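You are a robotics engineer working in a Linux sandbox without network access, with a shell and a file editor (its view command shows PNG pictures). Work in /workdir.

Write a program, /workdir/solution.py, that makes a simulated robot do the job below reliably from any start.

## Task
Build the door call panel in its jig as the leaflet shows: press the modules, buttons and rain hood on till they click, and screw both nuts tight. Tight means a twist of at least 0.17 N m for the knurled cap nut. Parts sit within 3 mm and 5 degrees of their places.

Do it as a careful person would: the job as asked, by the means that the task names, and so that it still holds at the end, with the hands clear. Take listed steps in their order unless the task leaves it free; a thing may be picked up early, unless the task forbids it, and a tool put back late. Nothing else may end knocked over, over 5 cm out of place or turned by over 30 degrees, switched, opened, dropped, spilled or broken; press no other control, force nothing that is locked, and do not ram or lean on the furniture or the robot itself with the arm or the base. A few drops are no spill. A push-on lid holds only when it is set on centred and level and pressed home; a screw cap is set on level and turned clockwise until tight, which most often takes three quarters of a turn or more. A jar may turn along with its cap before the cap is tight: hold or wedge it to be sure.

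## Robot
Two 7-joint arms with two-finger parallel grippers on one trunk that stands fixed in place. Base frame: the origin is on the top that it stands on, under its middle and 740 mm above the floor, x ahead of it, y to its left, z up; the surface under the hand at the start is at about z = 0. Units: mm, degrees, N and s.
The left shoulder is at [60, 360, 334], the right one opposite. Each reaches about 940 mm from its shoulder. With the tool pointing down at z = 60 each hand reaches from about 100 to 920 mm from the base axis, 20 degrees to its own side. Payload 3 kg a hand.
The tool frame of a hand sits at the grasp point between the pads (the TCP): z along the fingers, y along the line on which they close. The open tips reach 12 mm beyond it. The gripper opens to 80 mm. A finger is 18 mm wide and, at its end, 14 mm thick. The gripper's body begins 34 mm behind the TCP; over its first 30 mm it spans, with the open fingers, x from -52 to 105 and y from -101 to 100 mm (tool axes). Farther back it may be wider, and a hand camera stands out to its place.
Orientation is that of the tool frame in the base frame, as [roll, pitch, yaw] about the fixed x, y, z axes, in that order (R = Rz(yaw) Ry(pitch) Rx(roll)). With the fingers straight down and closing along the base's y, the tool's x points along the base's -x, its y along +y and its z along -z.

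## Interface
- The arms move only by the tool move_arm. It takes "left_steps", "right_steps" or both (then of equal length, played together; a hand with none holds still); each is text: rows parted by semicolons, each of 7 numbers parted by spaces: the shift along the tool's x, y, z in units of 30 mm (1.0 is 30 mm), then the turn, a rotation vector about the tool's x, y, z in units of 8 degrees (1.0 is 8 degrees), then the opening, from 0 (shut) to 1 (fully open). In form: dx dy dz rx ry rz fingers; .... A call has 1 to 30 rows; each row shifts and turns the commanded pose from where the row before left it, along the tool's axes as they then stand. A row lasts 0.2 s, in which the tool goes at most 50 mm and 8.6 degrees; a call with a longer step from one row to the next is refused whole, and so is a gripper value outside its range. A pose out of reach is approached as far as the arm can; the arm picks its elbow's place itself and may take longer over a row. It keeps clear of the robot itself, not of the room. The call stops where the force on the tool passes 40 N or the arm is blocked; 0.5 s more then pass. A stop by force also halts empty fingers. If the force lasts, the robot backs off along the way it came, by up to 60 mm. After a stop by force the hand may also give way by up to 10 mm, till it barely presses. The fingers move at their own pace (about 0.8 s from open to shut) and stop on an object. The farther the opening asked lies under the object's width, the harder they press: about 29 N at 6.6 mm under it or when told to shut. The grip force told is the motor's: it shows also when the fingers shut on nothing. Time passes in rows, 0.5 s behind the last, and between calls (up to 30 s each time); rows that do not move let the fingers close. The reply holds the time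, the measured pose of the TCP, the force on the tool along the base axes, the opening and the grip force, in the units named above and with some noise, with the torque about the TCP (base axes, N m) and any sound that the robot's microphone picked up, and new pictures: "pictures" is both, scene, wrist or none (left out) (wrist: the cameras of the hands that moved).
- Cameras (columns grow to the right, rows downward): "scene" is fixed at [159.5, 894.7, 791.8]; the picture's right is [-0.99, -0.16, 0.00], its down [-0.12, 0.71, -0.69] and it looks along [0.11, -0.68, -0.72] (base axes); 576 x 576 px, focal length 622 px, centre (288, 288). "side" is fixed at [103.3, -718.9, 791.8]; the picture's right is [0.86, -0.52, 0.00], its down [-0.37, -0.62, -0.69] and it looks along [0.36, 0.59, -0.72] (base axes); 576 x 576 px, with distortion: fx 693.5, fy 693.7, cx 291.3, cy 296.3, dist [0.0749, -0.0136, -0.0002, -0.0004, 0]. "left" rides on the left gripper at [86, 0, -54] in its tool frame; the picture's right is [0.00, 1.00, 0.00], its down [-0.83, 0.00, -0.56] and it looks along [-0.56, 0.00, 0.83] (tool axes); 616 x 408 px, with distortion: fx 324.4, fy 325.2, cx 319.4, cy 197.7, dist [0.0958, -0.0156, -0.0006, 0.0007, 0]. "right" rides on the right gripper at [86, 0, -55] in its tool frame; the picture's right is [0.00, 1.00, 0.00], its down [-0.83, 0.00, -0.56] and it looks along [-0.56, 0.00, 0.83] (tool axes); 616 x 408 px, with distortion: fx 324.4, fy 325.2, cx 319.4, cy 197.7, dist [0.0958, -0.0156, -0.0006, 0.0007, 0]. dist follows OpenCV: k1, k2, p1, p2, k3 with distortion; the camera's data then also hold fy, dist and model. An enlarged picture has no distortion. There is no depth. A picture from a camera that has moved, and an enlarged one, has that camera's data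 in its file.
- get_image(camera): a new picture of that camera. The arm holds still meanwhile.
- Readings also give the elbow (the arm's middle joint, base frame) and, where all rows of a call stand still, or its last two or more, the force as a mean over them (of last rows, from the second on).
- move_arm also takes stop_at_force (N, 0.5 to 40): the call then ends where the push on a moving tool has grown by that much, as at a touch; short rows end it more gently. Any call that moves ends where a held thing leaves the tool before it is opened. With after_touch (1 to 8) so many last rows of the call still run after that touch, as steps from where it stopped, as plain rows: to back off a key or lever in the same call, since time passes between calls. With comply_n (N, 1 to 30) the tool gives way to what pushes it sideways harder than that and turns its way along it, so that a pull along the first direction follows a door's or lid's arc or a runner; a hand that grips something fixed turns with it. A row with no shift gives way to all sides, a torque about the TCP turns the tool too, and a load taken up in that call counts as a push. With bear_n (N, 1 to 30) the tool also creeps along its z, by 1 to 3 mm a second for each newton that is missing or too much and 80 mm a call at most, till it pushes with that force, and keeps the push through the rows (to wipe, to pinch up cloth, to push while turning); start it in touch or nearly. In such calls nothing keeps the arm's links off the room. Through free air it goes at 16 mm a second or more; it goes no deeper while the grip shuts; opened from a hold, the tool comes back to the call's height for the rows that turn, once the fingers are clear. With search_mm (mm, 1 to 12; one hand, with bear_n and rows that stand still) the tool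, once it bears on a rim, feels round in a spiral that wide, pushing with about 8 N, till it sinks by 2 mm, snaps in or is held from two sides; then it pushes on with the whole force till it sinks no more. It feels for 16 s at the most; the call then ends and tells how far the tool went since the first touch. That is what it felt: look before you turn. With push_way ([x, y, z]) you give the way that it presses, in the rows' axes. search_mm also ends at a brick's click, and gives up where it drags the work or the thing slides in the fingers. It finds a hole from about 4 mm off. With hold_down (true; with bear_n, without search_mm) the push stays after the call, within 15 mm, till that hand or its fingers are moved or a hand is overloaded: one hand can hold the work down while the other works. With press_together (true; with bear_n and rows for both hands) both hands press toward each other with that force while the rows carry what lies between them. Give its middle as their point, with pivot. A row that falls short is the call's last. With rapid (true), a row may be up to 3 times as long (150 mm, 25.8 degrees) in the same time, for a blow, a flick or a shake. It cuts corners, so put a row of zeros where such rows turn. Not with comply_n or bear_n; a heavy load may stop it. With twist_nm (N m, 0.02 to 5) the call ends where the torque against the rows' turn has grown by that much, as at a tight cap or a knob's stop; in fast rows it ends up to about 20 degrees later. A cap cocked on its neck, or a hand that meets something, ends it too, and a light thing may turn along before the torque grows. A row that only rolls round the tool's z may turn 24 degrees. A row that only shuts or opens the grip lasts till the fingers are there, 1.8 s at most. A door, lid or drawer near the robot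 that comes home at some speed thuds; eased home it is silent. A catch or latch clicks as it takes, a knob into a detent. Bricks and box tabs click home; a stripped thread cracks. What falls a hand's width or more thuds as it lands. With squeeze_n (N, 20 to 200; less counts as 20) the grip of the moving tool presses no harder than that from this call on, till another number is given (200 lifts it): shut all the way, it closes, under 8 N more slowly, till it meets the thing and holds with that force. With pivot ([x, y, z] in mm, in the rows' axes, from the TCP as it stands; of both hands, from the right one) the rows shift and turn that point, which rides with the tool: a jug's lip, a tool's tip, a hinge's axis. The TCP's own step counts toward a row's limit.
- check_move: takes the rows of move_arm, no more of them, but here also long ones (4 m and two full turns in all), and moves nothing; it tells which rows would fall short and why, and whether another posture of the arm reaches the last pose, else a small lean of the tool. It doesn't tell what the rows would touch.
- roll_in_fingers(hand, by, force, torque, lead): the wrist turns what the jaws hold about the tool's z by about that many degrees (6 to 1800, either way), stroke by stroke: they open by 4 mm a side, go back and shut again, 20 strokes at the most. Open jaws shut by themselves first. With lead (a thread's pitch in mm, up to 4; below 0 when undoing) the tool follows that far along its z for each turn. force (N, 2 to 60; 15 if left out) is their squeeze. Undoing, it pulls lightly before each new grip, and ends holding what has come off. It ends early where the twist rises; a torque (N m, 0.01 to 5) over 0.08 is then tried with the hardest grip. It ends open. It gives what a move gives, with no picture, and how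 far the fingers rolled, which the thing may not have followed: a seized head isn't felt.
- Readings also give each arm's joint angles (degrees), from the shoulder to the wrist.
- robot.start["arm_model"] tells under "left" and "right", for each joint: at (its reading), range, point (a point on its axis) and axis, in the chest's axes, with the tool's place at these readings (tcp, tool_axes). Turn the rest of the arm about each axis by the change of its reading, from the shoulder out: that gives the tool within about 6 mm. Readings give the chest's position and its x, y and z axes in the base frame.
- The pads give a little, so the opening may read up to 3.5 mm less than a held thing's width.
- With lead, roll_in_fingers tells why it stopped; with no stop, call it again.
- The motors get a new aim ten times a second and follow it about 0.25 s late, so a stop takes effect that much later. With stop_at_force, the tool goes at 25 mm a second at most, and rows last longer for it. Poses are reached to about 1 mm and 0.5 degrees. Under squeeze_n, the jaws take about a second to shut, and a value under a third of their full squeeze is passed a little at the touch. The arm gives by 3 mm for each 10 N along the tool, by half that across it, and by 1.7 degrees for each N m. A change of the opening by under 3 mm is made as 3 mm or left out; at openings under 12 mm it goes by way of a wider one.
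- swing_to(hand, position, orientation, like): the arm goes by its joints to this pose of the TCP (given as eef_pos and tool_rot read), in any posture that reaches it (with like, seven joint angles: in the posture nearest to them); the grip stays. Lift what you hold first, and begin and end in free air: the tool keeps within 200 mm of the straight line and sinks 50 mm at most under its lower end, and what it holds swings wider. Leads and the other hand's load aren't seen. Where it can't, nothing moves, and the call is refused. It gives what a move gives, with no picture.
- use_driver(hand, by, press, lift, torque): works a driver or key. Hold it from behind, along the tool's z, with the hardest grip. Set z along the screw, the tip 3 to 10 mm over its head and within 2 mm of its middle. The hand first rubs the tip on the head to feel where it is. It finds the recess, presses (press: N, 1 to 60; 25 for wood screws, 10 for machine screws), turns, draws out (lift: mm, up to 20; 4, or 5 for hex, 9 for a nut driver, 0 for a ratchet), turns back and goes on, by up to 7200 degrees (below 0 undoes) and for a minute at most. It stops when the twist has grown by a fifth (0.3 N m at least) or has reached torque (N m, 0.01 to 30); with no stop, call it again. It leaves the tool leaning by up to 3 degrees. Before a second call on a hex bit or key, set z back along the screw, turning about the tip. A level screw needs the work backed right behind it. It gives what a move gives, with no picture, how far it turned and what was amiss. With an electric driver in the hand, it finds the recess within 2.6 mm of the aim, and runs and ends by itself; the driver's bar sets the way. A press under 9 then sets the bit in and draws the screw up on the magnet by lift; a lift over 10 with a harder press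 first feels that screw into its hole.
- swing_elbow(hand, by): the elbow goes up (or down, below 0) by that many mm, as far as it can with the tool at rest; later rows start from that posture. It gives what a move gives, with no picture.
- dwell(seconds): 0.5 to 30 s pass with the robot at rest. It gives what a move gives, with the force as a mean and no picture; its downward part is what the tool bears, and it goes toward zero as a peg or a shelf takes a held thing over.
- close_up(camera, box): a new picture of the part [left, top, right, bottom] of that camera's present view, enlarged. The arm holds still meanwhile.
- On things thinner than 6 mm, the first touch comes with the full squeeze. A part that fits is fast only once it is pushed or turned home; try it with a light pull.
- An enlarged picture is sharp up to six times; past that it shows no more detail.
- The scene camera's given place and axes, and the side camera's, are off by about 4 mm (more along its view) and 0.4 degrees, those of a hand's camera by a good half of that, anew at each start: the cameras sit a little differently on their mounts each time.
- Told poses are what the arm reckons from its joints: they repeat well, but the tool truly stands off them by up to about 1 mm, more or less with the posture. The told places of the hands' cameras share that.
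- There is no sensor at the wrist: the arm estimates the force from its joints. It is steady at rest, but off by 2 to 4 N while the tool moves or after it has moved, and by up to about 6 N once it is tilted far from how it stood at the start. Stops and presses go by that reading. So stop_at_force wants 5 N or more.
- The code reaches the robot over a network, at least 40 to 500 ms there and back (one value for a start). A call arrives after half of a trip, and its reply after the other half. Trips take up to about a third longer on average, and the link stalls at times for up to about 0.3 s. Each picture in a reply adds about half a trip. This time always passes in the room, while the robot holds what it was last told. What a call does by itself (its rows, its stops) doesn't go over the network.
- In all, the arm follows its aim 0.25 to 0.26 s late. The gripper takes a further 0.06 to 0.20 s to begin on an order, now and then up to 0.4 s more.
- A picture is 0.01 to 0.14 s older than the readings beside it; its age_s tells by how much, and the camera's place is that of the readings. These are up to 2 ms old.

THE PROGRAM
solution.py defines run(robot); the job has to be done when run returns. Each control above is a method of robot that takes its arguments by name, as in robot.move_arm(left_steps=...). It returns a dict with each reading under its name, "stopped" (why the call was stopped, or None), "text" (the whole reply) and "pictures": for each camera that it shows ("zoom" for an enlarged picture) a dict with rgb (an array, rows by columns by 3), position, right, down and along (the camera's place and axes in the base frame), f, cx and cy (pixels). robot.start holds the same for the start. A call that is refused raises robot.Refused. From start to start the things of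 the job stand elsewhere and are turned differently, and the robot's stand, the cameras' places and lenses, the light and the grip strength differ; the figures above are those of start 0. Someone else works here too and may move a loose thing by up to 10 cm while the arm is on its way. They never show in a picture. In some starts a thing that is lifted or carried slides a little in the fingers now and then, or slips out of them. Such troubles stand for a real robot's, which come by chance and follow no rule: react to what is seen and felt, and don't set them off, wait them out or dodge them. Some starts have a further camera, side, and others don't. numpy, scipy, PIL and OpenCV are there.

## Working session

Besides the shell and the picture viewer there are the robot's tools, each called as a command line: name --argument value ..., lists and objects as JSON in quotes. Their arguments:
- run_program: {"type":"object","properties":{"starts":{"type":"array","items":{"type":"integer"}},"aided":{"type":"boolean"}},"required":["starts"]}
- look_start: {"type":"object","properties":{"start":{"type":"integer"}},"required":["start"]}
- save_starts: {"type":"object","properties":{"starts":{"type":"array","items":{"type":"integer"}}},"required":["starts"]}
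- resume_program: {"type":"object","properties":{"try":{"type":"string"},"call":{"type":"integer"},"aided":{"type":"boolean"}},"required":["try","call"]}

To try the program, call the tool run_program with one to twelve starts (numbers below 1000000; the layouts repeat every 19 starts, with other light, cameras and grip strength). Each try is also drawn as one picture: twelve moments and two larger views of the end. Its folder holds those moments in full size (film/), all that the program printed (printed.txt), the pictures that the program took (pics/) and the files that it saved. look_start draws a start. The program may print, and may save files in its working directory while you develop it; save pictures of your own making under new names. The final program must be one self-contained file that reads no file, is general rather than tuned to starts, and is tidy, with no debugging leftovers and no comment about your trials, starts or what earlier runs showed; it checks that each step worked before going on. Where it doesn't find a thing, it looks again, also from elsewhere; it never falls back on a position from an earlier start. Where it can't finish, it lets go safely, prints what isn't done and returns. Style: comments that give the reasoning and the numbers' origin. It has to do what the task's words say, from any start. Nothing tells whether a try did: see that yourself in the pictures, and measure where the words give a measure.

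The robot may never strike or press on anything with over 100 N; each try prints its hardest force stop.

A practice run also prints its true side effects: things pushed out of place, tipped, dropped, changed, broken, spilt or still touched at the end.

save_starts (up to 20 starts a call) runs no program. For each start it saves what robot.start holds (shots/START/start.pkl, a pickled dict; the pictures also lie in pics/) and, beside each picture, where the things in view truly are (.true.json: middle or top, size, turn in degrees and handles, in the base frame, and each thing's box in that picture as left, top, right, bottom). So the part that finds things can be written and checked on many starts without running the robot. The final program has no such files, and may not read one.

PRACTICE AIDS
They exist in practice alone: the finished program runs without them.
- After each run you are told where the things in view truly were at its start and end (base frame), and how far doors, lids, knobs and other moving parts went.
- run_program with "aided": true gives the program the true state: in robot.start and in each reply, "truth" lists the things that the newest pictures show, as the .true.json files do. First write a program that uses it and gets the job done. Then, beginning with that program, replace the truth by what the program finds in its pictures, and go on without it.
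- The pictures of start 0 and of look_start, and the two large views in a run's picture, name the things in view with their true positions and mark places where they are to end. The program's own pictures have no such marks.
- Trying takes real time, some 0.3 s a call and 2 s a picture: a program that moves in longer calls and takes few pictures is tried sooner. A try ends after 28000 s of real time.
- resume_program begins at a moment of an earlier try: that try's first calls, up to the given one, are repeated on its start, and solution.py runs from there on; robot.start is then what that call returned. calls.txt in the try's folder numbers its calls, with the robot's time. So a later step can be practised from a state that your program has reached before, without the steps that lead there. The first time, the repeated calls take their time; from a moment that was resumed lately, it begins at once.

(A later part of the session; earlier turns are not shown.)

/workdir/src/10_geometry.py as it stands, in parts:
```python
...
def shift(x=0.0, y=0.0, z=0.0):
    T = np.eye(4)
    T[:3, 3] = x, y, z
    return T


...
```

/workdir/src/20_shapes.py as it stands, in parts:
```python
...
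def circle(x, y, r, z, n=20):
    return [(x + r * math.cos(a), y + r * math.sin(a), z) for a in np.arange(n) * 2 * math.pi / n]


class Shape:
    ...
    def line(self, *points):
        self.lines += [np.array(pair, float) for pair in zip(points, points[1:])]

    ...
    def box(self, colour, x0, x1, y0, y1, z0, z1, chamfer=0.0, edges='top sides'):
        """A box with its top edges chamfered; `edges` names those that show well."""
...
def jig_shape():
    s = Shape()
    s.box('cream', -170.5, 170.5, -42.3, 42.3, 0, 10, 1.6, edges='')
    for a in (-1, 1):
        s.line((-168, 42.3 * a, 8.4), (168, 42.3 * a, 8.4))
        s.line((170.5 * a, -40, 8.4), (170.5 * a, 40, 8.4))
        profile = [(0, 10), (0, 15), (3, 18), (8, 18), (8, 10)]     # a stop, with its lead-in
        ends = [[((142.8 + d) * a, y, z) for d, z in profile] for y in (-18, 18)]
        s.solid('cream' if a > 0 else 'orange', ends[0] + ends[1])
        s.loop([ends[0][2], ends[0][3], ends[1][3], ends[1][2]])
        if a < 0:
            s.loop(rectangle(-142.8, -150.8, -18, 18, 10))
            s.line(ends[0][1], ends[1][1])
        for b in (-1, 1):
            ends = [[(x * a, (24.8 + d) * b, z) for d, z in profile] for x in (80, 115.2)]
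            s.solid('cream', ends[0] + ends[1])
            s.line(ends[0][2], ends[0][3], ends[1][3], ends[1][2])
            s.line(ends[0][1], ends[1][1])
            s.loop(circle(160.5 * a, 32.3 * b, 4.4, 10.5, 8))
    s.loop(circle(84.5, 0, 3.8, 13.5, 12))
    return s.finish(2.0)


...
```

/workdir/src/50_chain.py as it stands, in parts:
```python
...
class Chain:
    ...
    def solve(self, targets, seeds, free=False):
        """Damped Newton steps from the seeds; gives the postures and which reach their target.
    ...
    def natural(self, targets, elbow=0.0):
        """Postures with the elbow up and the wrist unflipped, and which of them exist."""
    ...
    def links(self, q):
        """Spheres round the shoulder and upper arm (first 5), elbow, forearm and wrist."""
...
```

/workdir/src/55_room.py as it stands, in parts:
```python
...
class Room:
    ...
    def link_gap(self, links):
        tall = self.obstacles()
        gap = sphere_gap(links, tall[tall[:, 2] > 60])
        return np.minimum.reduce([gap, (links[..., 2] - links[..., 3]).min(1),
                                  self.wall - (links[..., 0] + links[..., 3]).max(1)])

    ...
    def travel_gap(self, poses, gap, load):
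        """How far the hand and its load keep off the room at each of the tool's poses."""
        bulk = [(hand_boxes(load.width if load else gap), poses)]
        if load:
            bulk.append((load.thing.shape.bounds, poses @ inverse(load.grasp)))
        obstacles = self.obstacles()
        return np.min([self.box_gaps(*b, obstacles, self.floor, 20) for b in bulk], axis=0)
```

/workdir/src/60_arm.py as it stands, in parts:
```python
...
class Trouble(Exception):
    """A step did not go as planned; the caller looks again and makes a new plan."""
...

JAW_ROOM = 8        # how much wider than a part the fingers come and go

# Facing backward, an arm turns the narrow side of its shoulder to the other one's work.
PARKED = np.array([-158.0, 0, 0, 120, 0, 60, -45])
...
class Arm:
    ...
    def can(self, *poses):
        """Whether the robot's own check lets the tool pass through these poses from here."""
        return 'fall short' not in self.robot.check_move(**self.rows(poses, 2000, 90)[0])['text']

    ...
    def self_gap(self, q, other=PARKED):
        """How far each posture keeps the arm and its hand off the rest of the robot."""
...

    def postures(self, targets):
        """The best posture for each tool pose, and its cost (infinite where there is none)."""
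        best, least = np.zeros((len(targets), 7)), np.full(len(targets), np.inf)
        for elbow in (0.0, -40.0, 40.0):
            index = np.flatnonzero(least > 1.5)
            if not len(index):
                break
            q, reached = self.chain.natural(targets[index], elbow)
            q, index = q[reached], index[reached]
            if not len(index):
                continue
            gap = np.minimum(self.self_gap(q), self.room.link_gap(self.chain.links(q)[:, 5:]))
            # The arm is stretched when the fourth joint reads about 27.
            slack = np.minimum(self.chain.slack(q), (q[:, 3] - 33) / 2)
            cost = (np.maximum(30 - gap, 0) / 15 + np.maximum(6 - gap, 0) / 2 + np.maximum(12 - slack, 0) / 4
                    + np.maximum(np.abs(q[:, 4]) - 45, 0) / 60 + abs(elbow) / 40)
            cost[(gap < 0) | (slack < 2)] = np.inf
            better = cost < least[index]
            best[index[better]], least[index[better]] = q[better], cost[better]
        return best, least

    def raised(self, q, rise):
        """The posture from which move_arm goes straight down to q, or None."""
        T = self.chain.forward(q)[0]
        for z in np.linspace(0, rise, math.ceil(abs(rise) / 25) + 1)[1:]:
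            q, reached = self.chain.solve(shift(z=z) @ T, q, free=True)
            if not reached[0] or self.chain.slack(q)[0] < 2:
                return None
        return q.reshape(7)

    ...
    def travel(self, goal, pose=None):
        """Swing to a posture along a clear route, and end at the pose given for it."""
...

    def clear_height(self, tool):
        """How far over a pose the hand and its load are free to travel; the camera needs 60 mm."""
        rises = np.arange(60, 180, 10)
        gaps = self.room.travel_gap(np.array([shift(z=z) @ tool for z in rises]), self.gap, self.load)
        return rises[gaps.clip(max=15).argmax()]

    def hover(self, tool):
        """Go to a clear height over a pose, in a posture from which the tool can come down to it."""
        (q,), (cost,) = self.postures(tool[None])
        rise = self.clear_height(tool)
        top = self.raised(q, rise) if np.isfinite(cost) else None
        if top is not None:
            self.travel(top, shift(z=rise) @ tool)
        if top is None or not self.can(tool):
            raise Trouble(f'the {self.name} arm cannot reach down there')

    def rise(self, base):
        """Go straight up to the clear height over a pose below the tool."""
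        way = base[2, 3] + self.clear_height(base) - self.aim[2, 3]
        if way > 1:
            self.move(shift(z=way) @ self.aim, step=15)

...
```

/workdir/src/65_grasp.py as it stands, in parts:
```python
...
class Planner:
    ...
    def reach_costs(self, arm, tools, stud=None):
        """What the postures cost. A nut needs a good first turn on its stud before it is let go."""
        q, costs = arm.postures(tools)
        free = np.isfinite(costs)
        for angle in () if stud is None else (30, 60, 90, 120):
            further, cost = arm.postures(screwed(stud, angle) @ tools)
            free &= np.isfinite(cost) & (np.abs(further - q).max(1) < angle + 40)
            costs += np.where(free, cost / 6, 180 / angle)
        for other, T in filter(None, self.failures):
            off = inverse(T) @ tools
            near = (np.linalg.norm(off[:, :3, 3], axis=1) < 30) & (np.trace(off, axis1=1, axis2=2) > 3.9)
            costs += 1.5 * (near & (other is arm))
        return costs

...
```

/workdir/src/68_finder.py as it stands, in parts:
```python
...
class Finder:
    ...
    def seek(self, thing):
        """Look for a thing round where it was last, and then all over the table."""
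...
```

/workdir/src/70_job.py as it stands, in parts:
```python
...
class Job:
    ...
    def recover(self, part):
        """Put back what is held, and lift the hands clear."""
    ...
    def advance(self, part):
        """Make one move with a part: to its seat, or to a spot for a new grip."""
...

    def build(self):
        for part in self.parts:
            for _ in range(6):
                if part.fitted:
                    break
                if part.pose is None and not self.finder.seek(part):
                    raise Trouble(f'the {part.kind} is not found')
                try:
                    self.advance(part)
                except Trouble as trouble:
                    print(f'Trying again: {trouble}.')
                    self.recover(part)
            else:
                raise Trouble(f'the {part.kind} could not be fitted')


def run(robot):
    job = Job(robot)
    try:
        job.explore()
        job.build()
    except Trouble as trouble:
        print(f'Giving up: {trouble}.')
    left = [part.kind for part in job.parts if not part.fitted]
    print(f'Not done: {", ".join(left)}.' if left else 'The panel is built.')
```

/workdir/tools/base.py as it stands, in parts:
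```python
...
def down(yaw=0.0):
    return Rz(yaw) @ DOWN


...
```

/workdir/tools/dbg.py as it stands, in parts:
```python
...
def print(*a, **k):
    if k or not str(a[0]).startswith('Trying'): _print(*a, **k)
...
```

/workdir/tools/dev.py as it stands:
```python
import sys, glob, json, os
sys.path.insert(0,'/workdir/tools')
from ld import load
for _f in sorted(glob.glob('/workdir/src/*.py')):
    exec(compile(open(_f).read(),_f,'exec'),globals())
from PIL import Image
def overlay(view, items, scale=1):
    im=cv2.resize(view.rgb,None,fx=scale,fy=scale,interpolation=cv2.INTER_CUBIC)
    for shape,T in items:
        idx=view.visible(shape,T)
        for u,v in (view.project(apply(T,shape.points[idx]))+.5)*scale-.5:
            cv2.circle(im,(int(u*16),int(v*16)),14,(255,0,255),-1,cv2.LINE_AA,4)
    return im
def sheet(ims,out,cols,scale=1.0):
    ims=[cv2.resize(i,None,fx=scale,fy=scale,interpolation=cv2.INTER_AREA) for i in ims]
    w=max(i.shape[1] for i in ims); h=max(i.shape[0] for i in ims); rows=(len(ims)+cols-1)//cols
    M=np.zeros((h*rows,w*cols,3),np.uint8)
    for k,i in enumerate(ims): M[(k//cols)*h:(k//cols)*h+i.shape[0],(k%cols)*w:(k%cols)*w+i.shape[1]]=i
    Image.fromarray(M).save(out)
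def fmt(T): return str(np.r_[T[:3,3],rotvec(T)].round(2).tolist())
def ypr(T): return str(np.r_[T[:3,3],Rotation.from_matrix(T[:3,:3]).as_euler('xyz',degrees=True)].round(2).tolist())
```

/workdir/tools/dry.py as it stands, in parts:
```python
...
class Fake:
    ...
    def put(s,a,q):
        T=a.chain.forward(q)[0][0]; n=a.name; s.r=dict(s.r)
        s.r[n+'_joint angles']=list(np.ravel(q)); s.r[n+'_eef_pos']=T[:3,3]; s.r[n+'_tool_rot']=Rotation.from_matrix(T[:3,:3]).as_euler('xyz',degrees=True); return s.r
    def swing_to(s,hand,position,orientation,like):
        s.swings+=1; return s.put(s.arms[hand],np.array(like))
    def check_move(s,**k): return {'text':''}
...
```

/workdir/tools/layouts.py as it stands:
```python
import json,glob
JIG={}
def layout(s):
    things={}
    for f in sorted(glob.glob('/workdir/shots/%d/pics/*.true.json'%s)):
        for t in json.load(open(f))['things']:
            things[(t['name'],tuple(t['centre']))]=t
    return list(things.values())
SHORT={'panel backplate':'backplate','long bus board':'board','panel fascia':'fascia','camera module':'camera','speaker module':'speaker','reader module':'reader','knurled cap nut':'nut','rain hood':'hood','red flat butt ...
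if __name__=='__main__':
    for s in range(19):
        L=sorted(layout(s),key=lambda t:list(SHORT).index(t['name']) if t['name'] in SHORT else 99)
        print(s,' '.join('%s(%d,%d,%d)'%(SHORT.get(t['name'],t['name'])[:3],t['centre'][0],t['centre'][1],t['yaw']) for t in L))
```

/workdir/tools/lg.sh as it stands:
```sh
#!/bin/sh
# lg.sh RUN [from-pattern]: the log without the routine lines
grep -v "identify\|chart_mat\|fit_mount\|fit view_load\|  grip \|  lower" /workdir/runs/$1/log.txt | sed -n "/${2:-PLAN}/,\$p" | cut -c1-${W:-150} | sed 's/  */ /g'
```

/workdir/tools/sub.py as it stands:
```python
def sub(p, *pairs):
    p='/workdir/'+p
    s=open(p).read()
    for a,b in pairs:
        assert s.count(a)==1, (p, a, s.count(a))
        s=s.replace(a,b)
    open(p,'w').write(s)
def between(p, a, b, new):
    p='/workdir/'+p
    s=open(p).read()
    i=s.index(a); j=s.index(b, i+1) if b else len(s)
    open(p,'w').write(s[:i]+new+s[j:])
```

```bash
cd /workdir; cat tools/sub.py tools/mk2.sh; head -20 tools/truthfit.py; tools/lg.sh 032_start18 | head -80
```

```text
def sub(p, *pairs):
    p='/workdir/'+p
    s=open(p).read()
    for a,b in pairs:
        assert s.count(a)==1, (p, a, s.count(a))
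        s=s.replace(a,b)
    open(p,'w').write(s)
def between(p, a, b, new):
    p='/workdir/'+p
    s=open(p).read()
    i=s.index(a); j=s.index(b, i+1) if b else len(s)
    open(p,'w').write(s[:i]+new+s[j:])
#!/bin/sh
cd /workdir; cat src/[1-7]*.py "$@" > solution.py
from dev import *
from sv import *
from layouts import layout, SHORT
np.set_printoptions(precision=2,suppress=True,linewidth=170)
JIGY={**{k:250 for k in (4,5,8,11,14,16,17)},**{k:200 for k in (7,10,12,13,15)},1:150,6:150,9:150,0:100,2:50,18:50,3:-50}
def true_poses(n):
    out=[('jig',on_table(205 if n%19 in (13,15) else 255,JIGY[n%19],-90))]
    for t in layout(n%19):
        name=SHORT.get(t['name'])
        if name not in SHAPES: continue
        T=on_table(*t['centre'][:2],t['yaw'])
        if name in ('red','yellow','green','blue'): T=T@shift(0,0,9)@turn(y=90)@shift(0,0,-13)
        out.append((name,T))
    return out
 80 115.3 PLAN backplate cpu 13 left cost 0.8 w 48 lean 0/0 G -0.0 0.0 16.0 180.0 0.0 180.0 -> seat
 97 146.4 fit view_seat panel sup 0.80 by [2.89 -4.06 -1.27 -0.00 0.01 -0.19] 255.8 47.1 -1.3 -0.0 -0.0 -90.0
 104 152.5 fit take backplate sup 0.75 by [1.71 -0.39 -0.49 0.06 -0.02 -0.09] 345.0 41.0 -0.2 -0.1 -0.1 -95.8
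 121 175.9 NOTDOWN backplate mean [-0.28 -0.45 5.26] max 8.7
 129 187.3 NOTDOWN backplate mean [-0.21 1.29 5.09] max 7.8
 130 196.2 insert l z 25.5 F [1.7, -1.7, -0.4] M [0.14, 0.1, -0.29] o 47.8 38.4 STOP the left tool went since the first touch: [-0.2, 2.2, -3.4] 
 132 197.4 down backplate mean [-0.44 3.90 1.18] max 1.4
 136 201.6 fit check_seat backplate sup 0.73 by [-0.17 1.38 1.10 0.35 0.06 0.11] 255.6 48.4 9.8 -0.1 0.3 -89.9
 136 201.6 truth panel backplate [255.0, 51.0, 31.0] -90.0 0 mine [255.65 48.32 31.33] -89.9
 136 201.6 PLAN board cpu 14 right cost 3.3 w 28 lean 0/0 G -29.5 0.0 22.6 180.0 0.0 0.0 -> seat
 155 243.8 fit view_seat panel sup 0.74 by [-0.80 2.62 -0.67 0.00 0.00 0.14] 254.8 51.1 9.3 -0.0 0.0 -89.8
 161 257.9 TROUBLE the right arm cannot swing there: it found no way there; nothing moved
 180 291.4 PLAN board cpu 15 right cost 3.9 w 12 lean 0/0 G -29.5 -0.0 22.6 180.0 0.0 90.0 -> seat
 198 324.2 fit view_seat panel sup 0.76 by [0.35 -1.39 0.01 -0.01 -0.00 -0.01] 255.2 49.7 10.0 0.0 -0.0 -89.8
 206 333.8 fit take board sup 0.76 by [-0.32 0.32 -0.06 -0.04 -0.07 0.21] 322.1 329.5 0.4 0.0 -0.1 -50.8
 225 361.5 down board mean [-0.94 0.46 0.65] max 1.6
 229 366.5 fit check_seat board sup 0.76 by [-0.17 0.19 0.65 -0.15 -0.26 0.27] 255.0 49.9 20.7 0.3 -0.2 -89.5
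 229 366.5 truth long bus board [255.0, 51.0, 29.0] -90.0 0 mine [255.17 49.68 28.31] -89.8
 229 366.5 PLAN camera cpu 16 right cost 0.4 w 30 lean 0/0 G -0.0 0.0 21.5 180.0 0.0 0.0 -> seat
 236 376.6 fit view_seat panel sup 0.80 by [0.10 0.62 -0.17 -0.00 0.00 0.05] 255.3 50.3 9.8 -0.0 -0.0 -89.7
 243 384.9 fit take camera sup 0.82 by [0.21 -0.77 0.35 0.00 0.00 0.09] 459.0 -260.2 0.5 -0.0 -0.0 -161.9
 260 410.9 NOTDOWN camera mean [0.36 -0.16 7.15] max 7.2
 261 412.8 TROUBLE the camera does not go onto its seat
 274 434.0 PLAN camera cpu 17 right cost 1.0 w 30 lean -15/-15 G 3.1 0.0 23.5 180.0 15.0 0.0 -> seat
 283 447.6 fit view_seat panel sup 0.66 by [-0.16 -0.01 -0.06 -0.02 -0.00 -0.00] 255.1 50.3 9.9 0.0 -0.0 -89.7
 290 456.7 fit take camera sup 0.84 by [1.60 -0.27 -0.02 0.01 0.01 0.10] 460.6 -260.5 0.5 -0.0 0.0 -71.8
 308 483.7 down camera mean [0.18 0.33 2.44] max 2.6
 309 486.9 press r z 45.6 F [-0.4, -0.2, -1.9] M [0.05, -0.11, 0.15] o 29.1 38.7 STOP heard: snap
 313 490.8 fit check_seat camera sup 0.74 by [0.37 -0.43 1.28 -0.30 -0.12 0.33] 255.0 148.4 22.8 -0.1 0.3 90.6
 313 490.8 truth camera module [256.0, 148.0, 35.0] -90.0 0 mine [254.62 148.80 34.01] 90.3
 313 490.8 PLAN speaker cpu 19 right cost 0.8 w 30 lean 0/0 G -0.0 0.0 21.5 180.0 0.0 0.0 -> seat
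 320 502.8 fit view_seat panel sup 0.66 by [-0.05 -1.04 0.18 0.00 0.01 -0.06] 255.1 49.3 10.2 -0.0 0.0 -89.8
 328 512.2 fit take speaker sup 0.82 by [0.47 -0.98 0.50 -0.01 0.01 0.07] 361.7 -207.8 0.6 -0.0 -0.0 -119.8
 344 535.8 down speaker mean [0.54 0.65 2.14] max 2.2
 345 538.9 press r z 44.2 F [-0.1, -1.3, -1.6] M [0.28, -0.06, 0.15] o 29.3 37.4 STOP heard: snap
 349 543.2 fit check_seat speaker sup 0.76 by [0.42 0.81 0.78 0.15 0.26 0.22] 255.2 110.6 22.6 -0.3 0.1 -89.5
 349 543.2 truth speaker module [256.0, 111.0, 35.0] 90.0 0 mine [254.82 109.75 34.28] -89.8
 349 543.2 PLAN red cpu 22 right cost 5.0 w 30 lean -30/45 G -10.7 0.0 14.9 180.0 -60.0 0.0 -> 510.0 -260.0 0.0 0.0 0.0 120.0
 357 556.5 fit take red sup 0.77 by [1.94 -0.91 -0.16 0.01 0.02 0.29] 475.1 -189.5 8.9 -141.0 90.0 -162.4
 375 588.4 PLAN red cpu 23 left cost 0.4 w 30 lean 0/0 G -0.0 0.0 21.5 180.0 0.0 0.0 -> seat
 392 619.5 fit view_seat panel sup 0.66 by [0.39 1.59 0.55 -0.02 0.01 -0.17] 255.4 50.8 10.6 -0.0 -0.0 -89.9
 401 630.8 fit take red sup 0.82 by [2.22 -3.57 0.32 0.01 0.01 -0.15] 512.2 -263.6 0.3 -0.0 -0.0 119.8
 420 658.9 down red mean [-0.24 0.34 4.34] max 4.4
 421 661.6 press l z 47.7 F [1.3, -1.7, 2.0] M [0.17, 0.17, -0.28] o 29.3 38.3 STOP
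 425 665.5 fit check_seat red sup 0.76 by [0.06 0.39 1.47 0.59 -0.09 -0.58] 255.5 59.7 23.6 -0.1 -0.6 89.5
 425 665.5 truth red flat button [256.0, 59.0, 36.0] -91.0 0 mine [255.44 59.35 34.65] 90.1
 425 665.5 TROUBLE the red is not fast yet
 425 665.5 PLAN red cpu 24 right cost 0.4 w 30 lean 0/0 G -0.0 0.0 21.5 180.0 0.0 180.0 -> seat
 443 701.2 fit take red sup 0.74 by [-0.35 -0.42 0.75 -0.03 0.00 -0.40] 255.1 58.9 22.9 0.0 0.0 89.7
 448 710.5 press r z 42.9 F [0.9, -1.3, 0.3] M [0.02, -0.05, 0.04] o 29.3 37.7 STOP heard: snap
 452 715.4 fit check_seat red sup 0.77 by [-0.42 -0.53 -0.29 -0.18 0.04 0.13] 254.7 58.4 22.6 0.1 0.2 89.8
 452 715.4 truth red flat button [255.0, 59.0, 35.0] -91.0 0 mine [255.10 58.94 35.40] 89.7
 452 715.4 PLAN yellow cpu 27 left cost 5.3 w 30 lean -30/45 G -9.0 0.0 16.9 180.0 -60.0 0.0 -> 490.0 -340.0 0.0 0.0 0.0 -60.0
 475 757.8 fit take yellow sup 0.81 by [2.88 -0.20 0.02 -0.01 0.02 -0.13] 423.7 -339.1 9.2 134.5 90.0 -178.1
 494 787.9 PLAN yellow cpu 28 right cost 0.7 w 30 lean 0/0 G -0.0 0.0 21.5 180.0 0.0 0.0 -> seat
 517 829.5 fit view_seat panel sup 0.69 by [-0.55 -0.44 -0.31 0.00 0.02 0.20] 254.9 50.4 9.7 -0.0 0.0 -89.7
 525 841.5 fit take yellow sup 0.80 by [-2.24 2.92 0.32 -0.00 0.00 0.35] 487.8 -337.1 0.3 -0.0 -0.0 -59.7
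 543 870.3 NOTDOWN yellow mean [0.40 -0.65 4.56] max 4.6
 551 881.6 NOTDOWN yellow mean [-0.30 0.54 5.79] max 5.8
 552 890.0 insert r z 45.7 F [0.3, -0.2, -0.4] M [0.12, -0.1, 0.05] o 29.3 38.1 STOP the right tool went since the first touch: [2.4, -1.6, -3.3]
 554 891.3 down yellow mean [2.07 -0.99 2.58] max 2.7
 555 893.9 press r z 44.3 F [-0.2, -1.0, -0.3] M [0.36, -0.1, 0.14] o 29.3 38.1 STOP heard: snap
 559 898.0 fit check_seat yellow sup 0.79 by [1.44 -0.64 0.96 -0.40 0.20 0.09] 256.4 36.3 22.2 -0.2 -0.4 -89.7
 559 898.0 truth yellow flat button [257.0, 37.0, 35.0] 90.0 0 mine [254.97 36.91 33.79] -89.7
 559 898.0 PLAN green cpu 33 right cost 6.6 w 30 lean -30/45 G -9.0 0.0 16.9 180.0 -60.0 0.0 -> 190.0 -200.0 0.0 0.0 0.0 -90.0
 569 916.5 fit take green sup 0.74 by [1.04 0.20 0.07 -0.02 -0.02 0.25] 181.3 -87.9 9.3 174.6 90.0 -46.8
 577 930.8 TROUBLE the right arm has no clear way
 590 951.7 PLAN green cpu 36 right cost 6.6 w 30 lean -30/45 G -9.0 0.0 16.9 180.0 -60.0 0.0 -> 190.0 -200.0 0.0 0.0 0.0 -150.0
 599 964.8 fit take green sup 0.73 by [1.28 1.53 -0.23 -0.02 -0.01 0.32] 182.6 -86.3 9.1 173.9 89.9 -47.2
 607 979.6 TROUBLE the right arm has no clear way
 621 1001.3 PLAN green cpu 40 right cost 6.7 w 30 lean -30/45 G -10.7 0.0 17.9 180.0 -60.0 0.0 -> 190.0 -200.0 0.0 0.0 0.0 -120.0
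 630 1014.5 fit take green sup 0.74 by [-0.04 0.60 0.01 -0.01 -0.02 0.08] 182.6 -85.7 9.1 175.1 89.9 -45.9
 638 1028.4 TROUBLE the right arm has no clear way
 652 1049.9 PLAN green cpu 44 right cost 6.9 w 30 lean -30/45 G -10.7 0.0 17.9 180.0 -60.0 0.0 -> 110.0 -80.0 0.0 0.0 0.0 180.0
 661 1063.0 fit take green sup 0.74 by [-0.05 1.40 -0.01 -0.02 -0.02 0.07] 182.5 -84.3 9.1 175.4 89.9 -45.5
 669 1076.9 TROUBLE the right arm has no clear way
 683 1098.8 PLAN green cpu 48 right cost 7.4 w 30 lean -30/45 G -10.7 0.0 17.9 180.0 -60.0 0.0 -> 110.0 -80.0 0.0 0.0 0.0 150.0
 692 1112.2 fit take green sup 0.75 by [0.30 0.80 -0.05 -0.01 -0.01 0.12] 182.8 -83.5 9.0 175.7 89.9 -45.1
 713 1148.2 PLAN green cpu 50 left cost 0.5 w 30 lean 0/0 G -0.0 0.0 21.5 180.0 0.0 180.0 -> seat
 732 1184.7 fit view_seat panel sup 0.47 by [1.70 -0.64 -0.33 0.00 0.00 -0.15] 256.6 49.8 9.7 -0.0 0.0 -89.9
```

```bash
cd /workdir/tools; cat > /tmp/e.py <<'EOF'
from sub import *
between('src/60_arm.py', '    def postures(self', '    def raised(', '''    def postures(self, targets, rise=0):
        """For each tool pose: the best posture so high over it, from which the tool can come
        straight down, and its cost (infinite where there is none)."""
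        best, least = np.zeros((len(targets), 7)), np.full(len(targets), np.inf)
        for elbow in (0.0, -40.0, 40.0):
            index = np.flatnonzero(least > 1.5)
            if not len(index):
                break
            q, reached = self.chain.natural(targets[index], elbow)
            q, index = q[reached], index[reached]
            if not len(index):
                continue
            top, reached = self.chain.solve(shift(z=rise) @ targets[index], q, free=True)
            gap = np.minimum(self.self_gap(q), self.room.link_gap(self.chain.links(q)[:, 5:]))
            # The arm is stretched when the fourth joint reads about 27.
            slack = np.min([(self.chain.slack(p), (p[:, 3] - 33) / 2) for p in (q, top)], (0, 1))
            cost = (np.maximum(30 - gap, 0) / 15 + np.maximum(6 - gap, 0) / 2
                    + np.maximum(12 - slack, 0) / 4
                    + np.maximum(np.abs(q[:, 4]) - 45, 0) / 60 + abs(elbow) / 40)
            cost[(gap < 0) | (slack < 2) | ~reached] = np.inf
            better = cost < least[index]
            best[index[better]], least[index[better]] = top[better], cost[better]
        return best, least

''')
between('src/60_arm.py', '    def clear_height(', '    def rise(', '''    def clear_height(self, tool):
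        """How far over a pose the hand and its load are free to travel."""
        rises = np.arange(HOVER, 180, 10)
        poses = np.array([shift(z=z) @ tool for z in rises])
        return rises[self.room.travel_gap(poses, self.gap, self.load).clip(max=15).argmax()]

    def hover(self, tool):
        """Go over a pose, to a clear height if the arm reaches it, ready to come straight down."""
        for rise in (self.clear_height(tool), HOVER):
            (top,), (cost,) = self.postures(tool[None], rise)
            if np.isfinite(cost):
                self.travel(top, shift(z=rise) @ tool)
                if self.can(tool):
                    return
        raise Trouble(f'the {self.name} arm cannot reach down there')

''')
sub('src/60_arm.py', ("JAW_ROOM = 8        # how much wider than a part the fingers come and go\n",
 "JAW_ROOM = 8        # how much wider than a part the fingers come and go\nHOVER = 60          # from so high over a grasp, the hand's camera sees the part and what is round it\n"))
sub('src/65_grasp.py', ("q, costs = arm.postures(tools)\n", "q, costs = arm.postures(tools, HOVER)\n"),
 ("costs += 1.5 * (near", "costs += 2 * (near"))
sub('src/20_shapes.py', ("s.box('cream', -170.5, 170.5, -42.3, 42.3,", "s.box('cream', -170, 170, -42, 42,"),
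 ("s.line((-168, 42.3 * a, 8.4), (168, 42.3 * a, 8.4))", "s.line((-168, 42 * a, 8.4), (168, 42 * a, 8.4))"),
 ("s.line((170.5 * a, -40, 8.4), (170.5 * a, 40, 8.4))", "s.line((170 * a, -40, 8.4), (170 * a, 40, 8.4))"),
 ("circle(160.5 * a, 32.3 * b,", "circle(160 * a, 32 * b,"))
between('src/70_job.py', '    def build(self):', 'def run(robot)', '''    def build(self):
        for part in self.parts:
            rounds = 0
            while not part.fitted:
                rounds += 1
                if rounds > 14:
                    raise Trouble(f'the {part.kind} could not be fitted')
                if part.pose is None and not self.finder.seek(part):
                    raise Trouble(f'the {part.kind} is not found')
                try:
                    self.advance(part)
                except Trouble as trouble:
                    print(f'Trying again: {trouble}.')
                    self.recover(part)


''')
sub('tools/dry.py', ("s.swings+=1; return s.put(s.arms[hand],np.array(like))",
 "s.swings+=1; a=s.arms[hand]; T=shift(*position); T[:3,:3]=Rotation.from_euler('xyz',orientation,degrees=True).as_matrix(); return s.put(a,a.chain.solve(T[None],np.array(like),free=True)[0])"))
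EOF
python3 - < /tmp/e.py; sed -i 's/rounds > 14/rounds > 7/' ../src/70_job.py; cd ..; tools/mk2.sh tools/dbg.py; cd tools; export OMP_NUM_THREADS=1 OPENBLAS_NUM_THREADS=1; head -12 dev.py; timeout 300 python3 dry.py 18 6
```

```text
import sys, glob, json, os
sys.path.insert(0,'/workdir/tools')
from ld import load
for _f in sorted(glob.glob('/workdir/src/*.py')):
    exec(compile(open(_f).read(),_f,'exec'),globals())
from PIL import Image
def overlay(view, items, scale=1):
    im=cv2.resize(view.rgb,None,fx=scale,fy=scale,interpolation=cv2.INTER_CUBIC)
    for shape,T in items:
        idx=view.visible(shape,T)
        for u,v in (view.project(apply(T,shape.points[idx]))+.5)*scale-.5:
            cv2.circle(im,(int(u*16),int(v*16)),14,(255,0,255),-1,cv2.LINE_AA,4)
18 T30 sw205 nut r 5.8 w22 l-15/-15
6 T31 sw233 boa l 7.4 w28 l15/15
```

```bash
cd /workdir/tools; export OMP_NUM_THREADS=1 OPENBLAS_NUM_THREADS=1; nohup python3 dry.py 0 1 2 3 4 5 7 8 9 10 11 12 13 14 15 16 17 > /tmp/d1.txt 2>&1 &
```

```text
(no output)
```

run_program --starts '[18,1008]' --aided true

```text
start 18: the program crashed; ended at 1317 s after 790 calls; force stops 0; side effects: none; picture: runs/033_start18/film.png
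truly, at the start (base frame, mm): panel backplate middle [345.0, 41.0, 21.0], turned -96.0 degrees; long bus board middle [322.0, 329.0, 9.0], turned -51.0 degrees; panel fascia middle [456.0, 91.0, 10.0], turned -89.0 degrees; camera module middle [460.0, -260.0, 13.0], turned 108.0 degrees; speaker module middle [363.0, -207.0, 13.0], turned 60.0 degrees; red flat button middle [487.0, -194.0, 9.0], turned -22.0 degrees; yellow flat button middle [432.0, -330.0, 9.0], turned 47.0 degrees; green flat button middle [173.0, -79.0, 9.0], turned 138.0 degrees; blue flat button middle [431.0, -190.0, 9.0], turned 97.0 degrees; reader module middle [489.0, -110.0, 13.0], turned 141.0 degrees; knurled cap nut middle [279.0, -226.0, 7.0], turned -1.0 degrees; knurled cap nut middle [359.0, -431.0, 7.0], turned 85.0 degrees; rain hood middle [70.0, -211.0, 17.0], turned 42.0 degrees; leaflet middle [666.0, 24.0, 133.0], turned -93.0 degrees; sealed screw tub middle [696.0, -450.0, 32.0], turned -86.0 degrees
truly, at the end (base frame, mm): panel backplate middle [256.0, 49.0, 31.0], turned -90.0 degrees; long bus board middle [256.0, 49.0, 29.0], turned -90.0 degrees; panel fascia middle [256.0, 49.0, 36.0], turned -90.0 degrees; camera module middle [256.0, 147.0, 35.0], turned -90.0 degrees; speaker module middle [256.0, 109.0, 35.0], turned -90.0 degrees; red flat button middle [256.0, 57.0, 35.0], turned 89.0 degrees; yellow flat button middle [256.0, 35.0, 35.0], turned -90.0 degrees; blue flat button middle [256.0, -9.0, 35.0], turned -90.0 degrees; reader module middle [256.0, -44.0, 35.0], turned -90.0 degrees; knurled cap nut middle [256.0, 178.0, 58.0], turned -119.0 degrees; knurled cap nut middle [359.0, -431.0, 7.0], turned 85.0 degrees; rain hood middle [70.0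, -211.0, 17.0], turned 42.0 degrees; leaflet middle [666.0, 24.0, 133.0], turned -93.0 degrees
Traceback (most recent call last):
  File "solution.py", line 2029, in run
    _run(Spy(robot)); log('END cpu %.0f' % time.process_time())
    ~~~~^^^^^^^^^^^^
  File "solution.py", line 1918, in run
    job.build()
    ~~~~~~~~~^^
  File "solution.py", line 1908, in build
    self.advance(part)
    ~~~~~~~~~~~~^^^^^^
  File "solution.py", line 2022, in advance
    def advance(self, part): _dump(self); return _advance(self, part)
                                                 ~~~~~~~~^^^^^^^^^^^^
  File "solution.py", line 1882, in advance
    self.fit(part, move)
    ~~~~~~~~^^^^^^^^^^^^
  File "solution.py", line 1847, in fit
    fixed = self.screw(arm, part, move)
  File "solution.py", line 1822, in screw
    arm.move(*self.free_turn(arm, stud, -1))
    ~~~~~~~~^^^^^^^^^^^^^^^^^^^^^^^^^^^^^^^^
  File "solution.py", line 1099, in move
    for steps in self.rows(poses, step, rate, rest):
                 ~~~~~~~~~^^^^^^^^^^^^^^^^^^^^^^^^^
  File "solution.py", line 1087, in rows
    rows.append([*D[:3, 3] / 30, *rotvec(D) / 8])
                                  ~~~~~~^^^
  File "solution.py", line 44, in rotvec
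    return Rotation.from_matrix(T[:3, :3]).as_rotvec(degrees=True)
           ~~~~~~~~~~~~~~~~~~~~^^^^^^^^^^^
  File "scipy/spatial/transform/_rotation.pyx", line 1143, in scipy.spatial.transform._rotation.Rotation.from_matrix
ValueError: Non-positive determinant (left-handed or null coordinate frame) in rotation matrix 0: [[ 0.32 -0.   -1.18]
 [-0.    0.    0.01]
 [-1.18  0.01  4.39]].

start 1008: the program crashed; ended at 1627 s after 1017 calls; force stops 0; side effects: none; picture: runs/033_start1008/film.png
truly, at the start (base frame, mm): panel backplate middle [339.0, 197.0, 21.0], turned -95.0 degrees; long bus board middle [246.0, 518.0, 9.0], turned -19.0 degrees; panel fascia middle [460.0, 156.0, 10.0], turned 97.0 degrees; camera module middle [120.0, -23.0, 13.0], turned 123.0 degrees; speaker module middle [339.0, -88.0, 13.0], turned 51.0 degrees; red flat button middle [372.0, -188.0, 9.0], turned -35.0 degrees; yellow flat button middle [92.0, -154.0, 9.0], turned -126.0 degrees; green flat button middle [485.0, -287.0, 9.0], turned -26.0 degrees; blue flat button middle [305.0, -252.0, 9.0], turned -57.0 degrees; reader module middle [238.0, -162.0, 13.0], turned -54.0 degrees; knurled cap nut middle [238.0, -37.0, 7.0], turned 98.0 degrees; knurled cap nut middle [280.0, -95.0, 7.0], turned 159.0 degrees; rain hood middle [455.0, -220.0, 17.0], turned 174.0 degrees; leaflet middle [642.0, 131.0, 133.0], turned -98.0 degrees; sealed screw tub middle [696.0, -350.0, 32.0], turned -86.0 degrees; wire reel middle [686.0, -460.0, 24.0], turned -83.0 degrees
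truly, at the end (base frame, mm): panel backplate middle [257.0, 149.0, 31.0], turned -90.0 degrees; long bus board middle [257.0, 149.0, 29.0], turned -90.0 degrees; panel fascia middle [257.0, 150.0, 36.0], turned -90.0 degrees; camera module middle [257.0, 247.0, 35.0], turned 90.0 degrees; speaker module middle [257.0, 209.0, 35.0], turned -90.0 degrees; red flat button middle [257.0, 157.0, 35.0], turned 90.0 degrees; yellow flat button middle [257.0, 135.0, 35.0], turned 90.0 degrees; green flat button middle [257.0, 113.0, 35.0], turned -90.0 degrees; blue flat button middle [257.0, 91.0, 35.0], turned -90.0 degrees; reader module middle [257.0, 56.0, 35.0], turned 90.0 degrees; knurled cap nut middle [238.0, -37.0, 7.0], turned 98.0 degrees; knurled cap nut middle [257.0, 278.0, 58.0], turned -23.0 degrees; rain hood middle [455.0, -220.0, 17.0], turned 174.0 degrees; leaflet middle [642.0, 131.0, 133.0], turned -98.0 degrees
solution.py:1936: UserWarning: Gimbal lock detected. Setting third angle to zero since it is not possible to uniquely determine all angles.
  r = old(*a, **k); after(r, *a, **k); return r
  r = _umath_linalg.det(a, signature=signature)
Traceback (most recent call last):
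  File "solution.py", line 2029, in run
    _run(Spy(robot)); log('END cpu %.0f' % time.process_time())
    ~~~~^^^^^^^^^^^^
  File "solution.py", line 1918, in run
    job.build()
    ~~~~~~~~~^^
  File "solution.py", line 1908, in build
    self.advance(part)
    ~~~~~~~~~~~~^^^^^^
  File "solution.py", line 2022, in advance
    def advance(self, part): _dump(self); return _advance(self, part)
                                                 ~~~~~~~~^^^^^^^^^^^^
  File "solution.py", line 1882, in advance
    self.fit(part, move)
    ~~~~~~~~^^^^^^^^^^^^
  File "solution.py", line 1847, in fit
    fixed = self.screw(arm, part, move)
  File "solution.py", line 1822, in screw
    arm.move(*self.free_turn(arm, stud, -1))
    ~~~~~~~~^^^^^^^^^^^^^^^^^^^^^^^^^^^^^^^^
  File "solution.py", line 1099, in move
    for steps in self.rows(poses, step, rate, rest):
                 ~~~~~~~~~^^^^^^^^^^^^^^^^^^^^^^^^^
  File "solution.py", line 1087, in rows
    rows.append([*D[:3, 3] / 30, *rotvec(D) / 8])
                                  ~~~~~~^^^
  File "solution.py", line 44, in rotvec
    return Rotation.from_matrix(T[:3, :3]).as_rotvec(degrees=True)
           ~~~~~~~~~~~~~~~~~~~~^^^^^^^^^^^
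  File "scipy/spatial/transform/_rotation.pyx", line 1143, in scipy.spatial.transform._rotation.Rotation.from_matrix
ValueError: Non-positive determinant (left-handed or null coordinate frame) in rotation matrix 0: [[ 1.71e+121  1.25e+121 -4.58e+120]
 [ 1.25e+121  9.11e+120 -3.34e+120]
 [-4.58e+120 -3.34e+120  1.23e+120]].
```

```bash
cd /workdir; W=170 tools/lg.sh 033_start18 | grep -v "truth\|fit take" | cut -c1-170 | head -150; cat /tmp/d1.txt | cut -c1-420
```

```text
 78 112.5 PLAN backplate cpu 12 right cost 0.8 w 48 lean 0/0 G -0.0 0.0 16.0 180.0 0.0 0.0 -> seat
 86 123.5 fit view_seat panel sup 0.87 by [2.35 -0.48 -0.98 0.02 0.01 0.02] 255.2 50.4 -1.0 -0.0 0.0 -89.8
 108 154.3 HIGH backplate mean [0.89 -0.99 3.65] max 5.8
 109 172.2 insert r z 26.1 F [-9.2, 3.7, 4.0] M [0.05, -0.27, 0.96] o 47.7 37.9 the right tool went since the first touch: [-0.3, -0.1, -0.2]
 111 173.4 down backplate mean [0.30 -1.68 0.74] max 0.8
 115 178.6 fit check_seat backplate sup 0.76 by [0.02 0.11 0.17 -0.11 -0.07 -0.13] 255.2 50.5 9.2 0.1 -0.1 -90.0
 115 178.6 PLAN board cpu 13 right cost 3.3 w 28 lean 0/0 G -29.5 0.0 22.6 180.0 0.0 0.0 -> seat
 122 186.0 fit view_seat panel sup 0.74 by [0.32 -0.17 -0.90 -0.02 -0.00 -0.05] 255.5 50.3 9.1 0.0 -0.0 -90.0
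 147 221.1 HIGH board mean [0.80 -0.11 6.33] max 7.5
 148 226.2 insert r z 43.0 F [-0.1, -0.9, 0.5] M [0.16, -0.05, 0.18] o 27.0 38.5 STOP the right tool went since the first touch: [0.3, -2.4, -5.2] stopped in row 4 (
 150 227.5 down board mean [1.37 -2.66 1.76] max 2.1
 154 231.7 fit check_seat board sup 0.83 by [0.84 -2.35 1.02 0.24 -0.14 0.21] 256.4 48.0 20.1 0.1 0.2 -89.8
 154 231.7 PLAN camera cpu 14 right cost 0.4 w 30 lean 0/0 G -0.0 0.0 21.5 180.0 0.0 0.0 -> seat
 161 240.5 fit view_seat panel sup 0.66 by [0.73 -1.28 -0.68 -0.01 0.00 0.16] 256.3 49.1 9.3 -0.0 -0.0 -89.8
 186 278.2 HIGH camera mean [-0.14 0.46 7.53] max 7.6
 186 278.2 TROUBLE the camera does not go onto its seat
 199 299.8 PLAN camera cpu 16 right cost 1.0 w 30 lean -15/-15 G 3.1 0.0 23.5 180.0 15.0 0.0 -> seat
 208 313.7 fit view_seat panel sup 0.61 by [0.22 0.26 -0.36 -0.00 0.00 0.18] 256.5 49.3 9.6 -0.0 -0.0 -89.7
 233 350.5 down camera mean [0.45 1.57 2.73] max 2.8
 234 353.7 press r z 45.7 F [-1.7, 0.2, -0.3] M [0.04, -0.25, 0.07] o 29.1 37.9 STOP heard: snap
 238 357.5 fit check_seat camera sup 0.75 by [0.27 0.12 1.47 -0.23 -0.08 0.19] 256.2 147.9 22.7 -0.1 0.2 90.5
 238 357.5 PLAN speaker cpu 18 left cost 1.0 w 30 lean 15/15 G -3.1 0.0 23.5 180.0 -15.0 0.0 -> seat
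 262 399.9 fit view_seat panel sup 0.54 by [0.44 0.06 0.97 -0.01 0.02 -0.42] 256.9 49.4 11.0 -0.0 -0.0 -90.1
 289 441.0 down speaker mean [-0.07 -0.26 1.61] max 1.7
 290 443.6 press l z 45.7 F [-0.6, -2.0, 1.9] M [0.07, 0.09, -0.27] o 29.1 38.0 STOP heard: snap
 294 448.0 fit check_seat speaker sup 0.82 by [0.20 -0.43 0.65 0.18 0.14 -0.07] 257.2 109.4 23.2 0.2 -0.2 89.9
 294 448.0 PLAN red cpu 21 right cost 5.2 w 30 lean -30/45 G -10.7 0.0 14.9 180.0 -60.0 0.0 -> 510.0 -260.0 0.0 0.0 0.0 120.0
 328 515.0 PLAN red cpu 22 right cost 0.4 w 30 lean 0/0 G -0.0 0.0 21.5 180.0 0.0 0.0 -> seat
 337 527.9 fit view_seat panel sup 0.56 by [-0.62 -1.39 0.84 0.02 0.01 0.09] 256.3 48.0 10.8 -0.0 0.0 -90.0
 363 568.6 HIGH red mean [0.24 0.25 4.31] max 4.4
 364 584.3 insert r z 44.8 F [0.7, 0.8, -0.9] M [0.01, -0.08, -0.01] o 29.3 38.3 STOP the right tool went since the first touch: [-2.2, 1.6, -2.4] stopped in row 4 (
 366 585.5 down red mean [-1.71 1.48 1.54] max 1.7
 367 588.2 press r z 43.2 F [0.3, -0.7, 1.7] M [0.04, -0.1, 0.06] o 29.3 37.4 STOP heard: snap
 371 592.1 fit check_seat red sup 0.77 by [-1.73 1.53 0.14 -0.28 -0.03 -0.57] 254.6 58.0 22.6 0.0 -0.3 -90.6
 371 592.1 PLAN yellow cpu 25 left cost 5.0 w 30 lean -30/45 G -9.0 0.0 16.9 180.0 -60.0 0.0 -> 490.0 -340.0 0.0 0.0 0.0 -60.0
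 414 667.4 PLAN yellow cpu 26 right cost 0.5 w 30 lean 0/0 G -0.0 0.0 21.5 180.0 0.0 180.0 -> seat
 437 708.8 fit view_seat panel sup 0.67 by [-1.75 2.47 0.17 0.00 -0.01 0.33] 254.6 50.5 10.2 0.0 0.0 -89.7
 463 748.0 HIGH yellow mean [0.50 0.34 5.28] max 5.4
 464 755.5 insert r z 45.0 F [0.4, -1.4, 3.8] M [0.09, -0.05, 0.13] o 29.3 37.9 STOP the right tool went since the first touch: [2.1, -2.0, -3.4] stopped in row 4 (r
 466 756.8 down yellow mean [2.49 -1.71 1.97] max 2.1
 467 759.3 press r z 44.1 F [0.5, -0.4, -1.6] M [0.06, 0.01, 0.12] o 29.3 38.3 STOP heard: snap
 471 763.7 fit check_seat yellow sup 0.77 by [2.00 -1.29 0.57 -0.38 0.27 0.10] 256.6 35.7 22.3 0.3 0.4 90.4
 471 763.7 PLAN green cpu 30 right cost 7.8 w 30 lean -30/45 G -9.0 0.0 16.9 180.0 -60.0 0.0 -> 190.0 -200.0 0.0 0.0 0.0 -150.0
 489 796.0 random_route right 10 [ 69. 4. 8. 160. -43. 40. -202.] [ 45. 3. -1. 160. 11. 61. 4.] [ 3. 13.]
 506 824.1 PLAN green cpu 32 left cost 0.5 w 30 lean 0/0 G -0.0 0.0 21.5 180.0 0.0 180.0 -> seat
 524 858.2 fit view_seat panel sup 0.53 by [2.27 -0.37 0.74 -0.00 0.01 -0.58] 256.8 50.1 10.7 -0.0 -0.0 -90.3
 551 896.7 HIGH green mean [0.22 -1.87 3.58] max 3.9
 552 900.0 insert l z 43.5 F [0.6, -1.4, -0.5] M [0.15, 0.13, -0.21] o 29.3 38.2 STOP the left tool went since the first touch: [-0.9, -0.3, -3.8] heard: snap stoppe
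 554 901.3 down green mean [-0.52 -1.24 0.26] max 0.4
 555 904.0 press l z 43.4 F [0.8, -1.2, -0.4] M [-0.1, 0.08, -0.19] o 29.3 38.5 STOP
 559 908.0 fit check_seat green sup 0.76 by [-0.55 -0.94 0.13 -0.30 -0.06 0.12] 256.1 13.6 22.5 0.0 -0.3 -90.1
 559 908.0 PLAN blue cpu 36 left cost 6.0 w 30 lean -30/45 G -10.7 0.0 14.9 180.0 -60.0 0.0 -> 390.0 -180.0 0.0 0.0 0.0 180.0
 590 958.6 PLAN blue cpu 37 right cost 0.5 w 30 lean 0/0 G -0.0 0.0 21.5 180.0 0.0 180.0 -> seat
 614 999.6 fit view_seat panel sup 0.72 by [-1.13 -1.51 0.33 0.00 0.00 0.40] 255.7 48.6 10.3 -0.0 0.0 -89.9
 640 1040.0 HIGH blue mean [0.08 0.16 5.06] max 5.1
 641 1057.5 insert r z 44.5 F [1.8, -0.7, 4.0] M [0.19, -0.02, 0.17] o 29.3 37.6 the right tool went since the first touch: [-0.3, -0.4, -2.9]
 643 1058.9 down blue mean [-0.45 -0.84 1.83] max 2.0
 644 1061.7 press r z 42.9 F [0.2, -0.4, -2.2] M [0.21, -0.03, 0.11] o 29.3 38.0 STOP heard: snap
 648 1065.7 fit check_seat blue sup 0.80 by [-0.54 -0.57 0.43 -0.24 0.16 -0.44] 255.3 -9.5 22.4 0.2 0.2 89.7
 648 1065.7 PLAN reader cpu 39 left cost 0.4 w 30 lean 0/0 G -0.0 0.0 21.5 180.0 0.0 180.0 -> seat
 666 1106.4 fit view_seat panel sup 0.70 by [0.32 0.19 0.32 -0.01 -0.01 -0.12] 256.0 48.8 10.3 0.0 -0.0 -90.0
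 694 1153.6 down reader mean [0.13 -0.44 2.35] max 2.4
 695 1156.1 press l z 44.3 F [0.8, 0.0, 1.8] M [-0.25, 0.12, -0.27] o 29.3 37.9 STOP heard: snap
 699 1160.1 fit check_seat reader sup 0.83 by [0.07 -0.05 0.99 -0.31 0.02 -0.11] 256.1 -43.8 22.9 -0.0 -0.3 -90.1
 699 1160.1 PLAN fascia cpu 41 left cost 0.4 w 48 lean 0/0 G -0.0 0.0 17.5 180.0 0.0 180.0 -> seat
 707 1172.2 fit view_seat panel sup 0.71 by [0.20 -0.25 0.69 -0.01 -0.00 -0.11] 256.2 48.5 10.7 0.0 -0.0 -90.1
 732 1211.7 down fascia mean [-0.19 -0.07 -0.32] max 0.6
 736 1215.9 fit check_seat fascia sup 0.75 by [0.12 0.44 -0.13 0.02 -0.18 -0.15] 256.3 48.9 26.6 0.2 0.0 -90.2
 736 1215.9 PLAN nut cpu 50 right cost 6.6 w 23 lean 15/15 G 1.6 2.7 17.8 -180.0 -15.0 -120.0 -> seat
 757 1263.0 fit view_seat panel sup 0.72 by [-0.49 -0.42 0.49 0.01 0.00 0.06] 255.7 48.1 10.5 -0.0 0.0 -90.0
 785 1307.0 HIGH nut mean [0.35 1.23 4.65] max 4.8
0 T28 sw210 boa l 6.6 w28 l15/15 | blu r 11.3 w30 l-30/45>(110,100)
1 T40 sw280 boa l 7.1 w11 l30/30
2 T31 sw227 blu r 9.9 w30 l0/0>(500,-373)
3 T52 sw211 gre l 10.9 w25 l0/0>(97,-160) | blu l 10.0 w30 l45/-30>(390,-140)
4 T63 sw212 boa l 10.5 w28 l30/30>(610,40) | cam r 5.2 w29 l-15/-15 | blu r 9.1 w30 l-30/45>(110,80) | nut l 14.7 w22 l-15/-15>(270,-20) | nut r 7.8 w22 l0/0 | hoo r 6.1 w3 l0/0
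5 T66 sw206 boa l 9.6 w11 l-30/-30 | cam r 5.2 w29 l-15/-15 | red r 13.0 w30 l-15/-15>(476,-10) | red r 9.3 w30 l45/-30>(470,0) | fas l 4.2 w48 l0/0 !!seat: the left arm cannot reach down there | fas l 4.2 w48 l0/0 !!seat: the left arm cannot reach down there | nut r 7.8 w22 l0/0 | hoo r 5.6 w3 l-15/-15
7 T71 sw239 nut r 5.4 w22 l-15/-15 | hoo r 6.0 w2 l0/0
8 T50 sw225 cam r 5.2 w29 l-15/-15 | yel l 12.3 w25 l-15/-15>(380,-93) | nut r 7.7 w22 l0/0 | hoo r 5.8 w3 l-15/-15
9 T55 sw276 gre r 9.4 w30 l15/15>(540,-153) | blu l 9.0 w30 l-15/-15>(540,-133)
10 T47 sw233 boa l 8.2 w11 l30/30 | gre r 10.0 w30 l15/15>(77,120) | blu r 15.1 w25 l-15/-15>(103,110) | blu l 10.6 w30 l-30/45>(130,40) | nut r 5.4 w22 l-15/-15
11 T82 sw330 boa l 20.6 w28 l45/-45>(422,-115) | boa r 12.1 w28 l-45/45>(570,-260) | cam r 5.3 w29 l-15/-15 | nut r 7.7 w22 l0/0 | hoo r 7.1 w2 l-15/-15
12 T60 sw224 gre r 14.6 w25 l30/30>(123,70) | gre l 9.4 w30 l-30/45>(110,160) | nut r 7.4 w22 l-15/-15
13 T61 sw245 boa l 9.7 w28 l-30/-30>(450,-80) | cam r 6.3 w29 l-15/-15 | spe r 5.5 w30 l-15/-15 | gre r 9.2 w30 l45/-30>(410,-20) | nut r 17.5 w22 l-15/-15 | hoo r 6.4 w2 l-30/-30
14 T61 sw286 cam r 5.2 w29 l-15/-15 | nut r 7.7 w22 l0/0 | hoo r 5.6 w3 l-15/-15
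15 T90 sw307 cam r 5.8 w29 l-15/-15 | spe r 5.2 w30 l-30/-30 | yel r 17.4 w25 l-15/-15>(79,86) | yel l 12.2 w30 l45/-30>(90,160) | nut r 14.0 w22 l-15/-15 | hoo r 6.6 w2 l-30/-30
16 T73 sw335 cam r 5.2 w29 l-15/-15 | gre r 9.2 w25 l0/0>(600,-53) | nut r 7.8 w22 l0/0 | hoo r 5.6 w3 l-15/-15
17 T54 sw195 boa l 14.0 w28 l30/30>(90,160) | cam r 5.2 w29 l-15/-15 | nut r 7.9 w22 l0/0 | nut r 5.2 w22 l0/0 | hoo r 5.9 w3 l-15/-15
```

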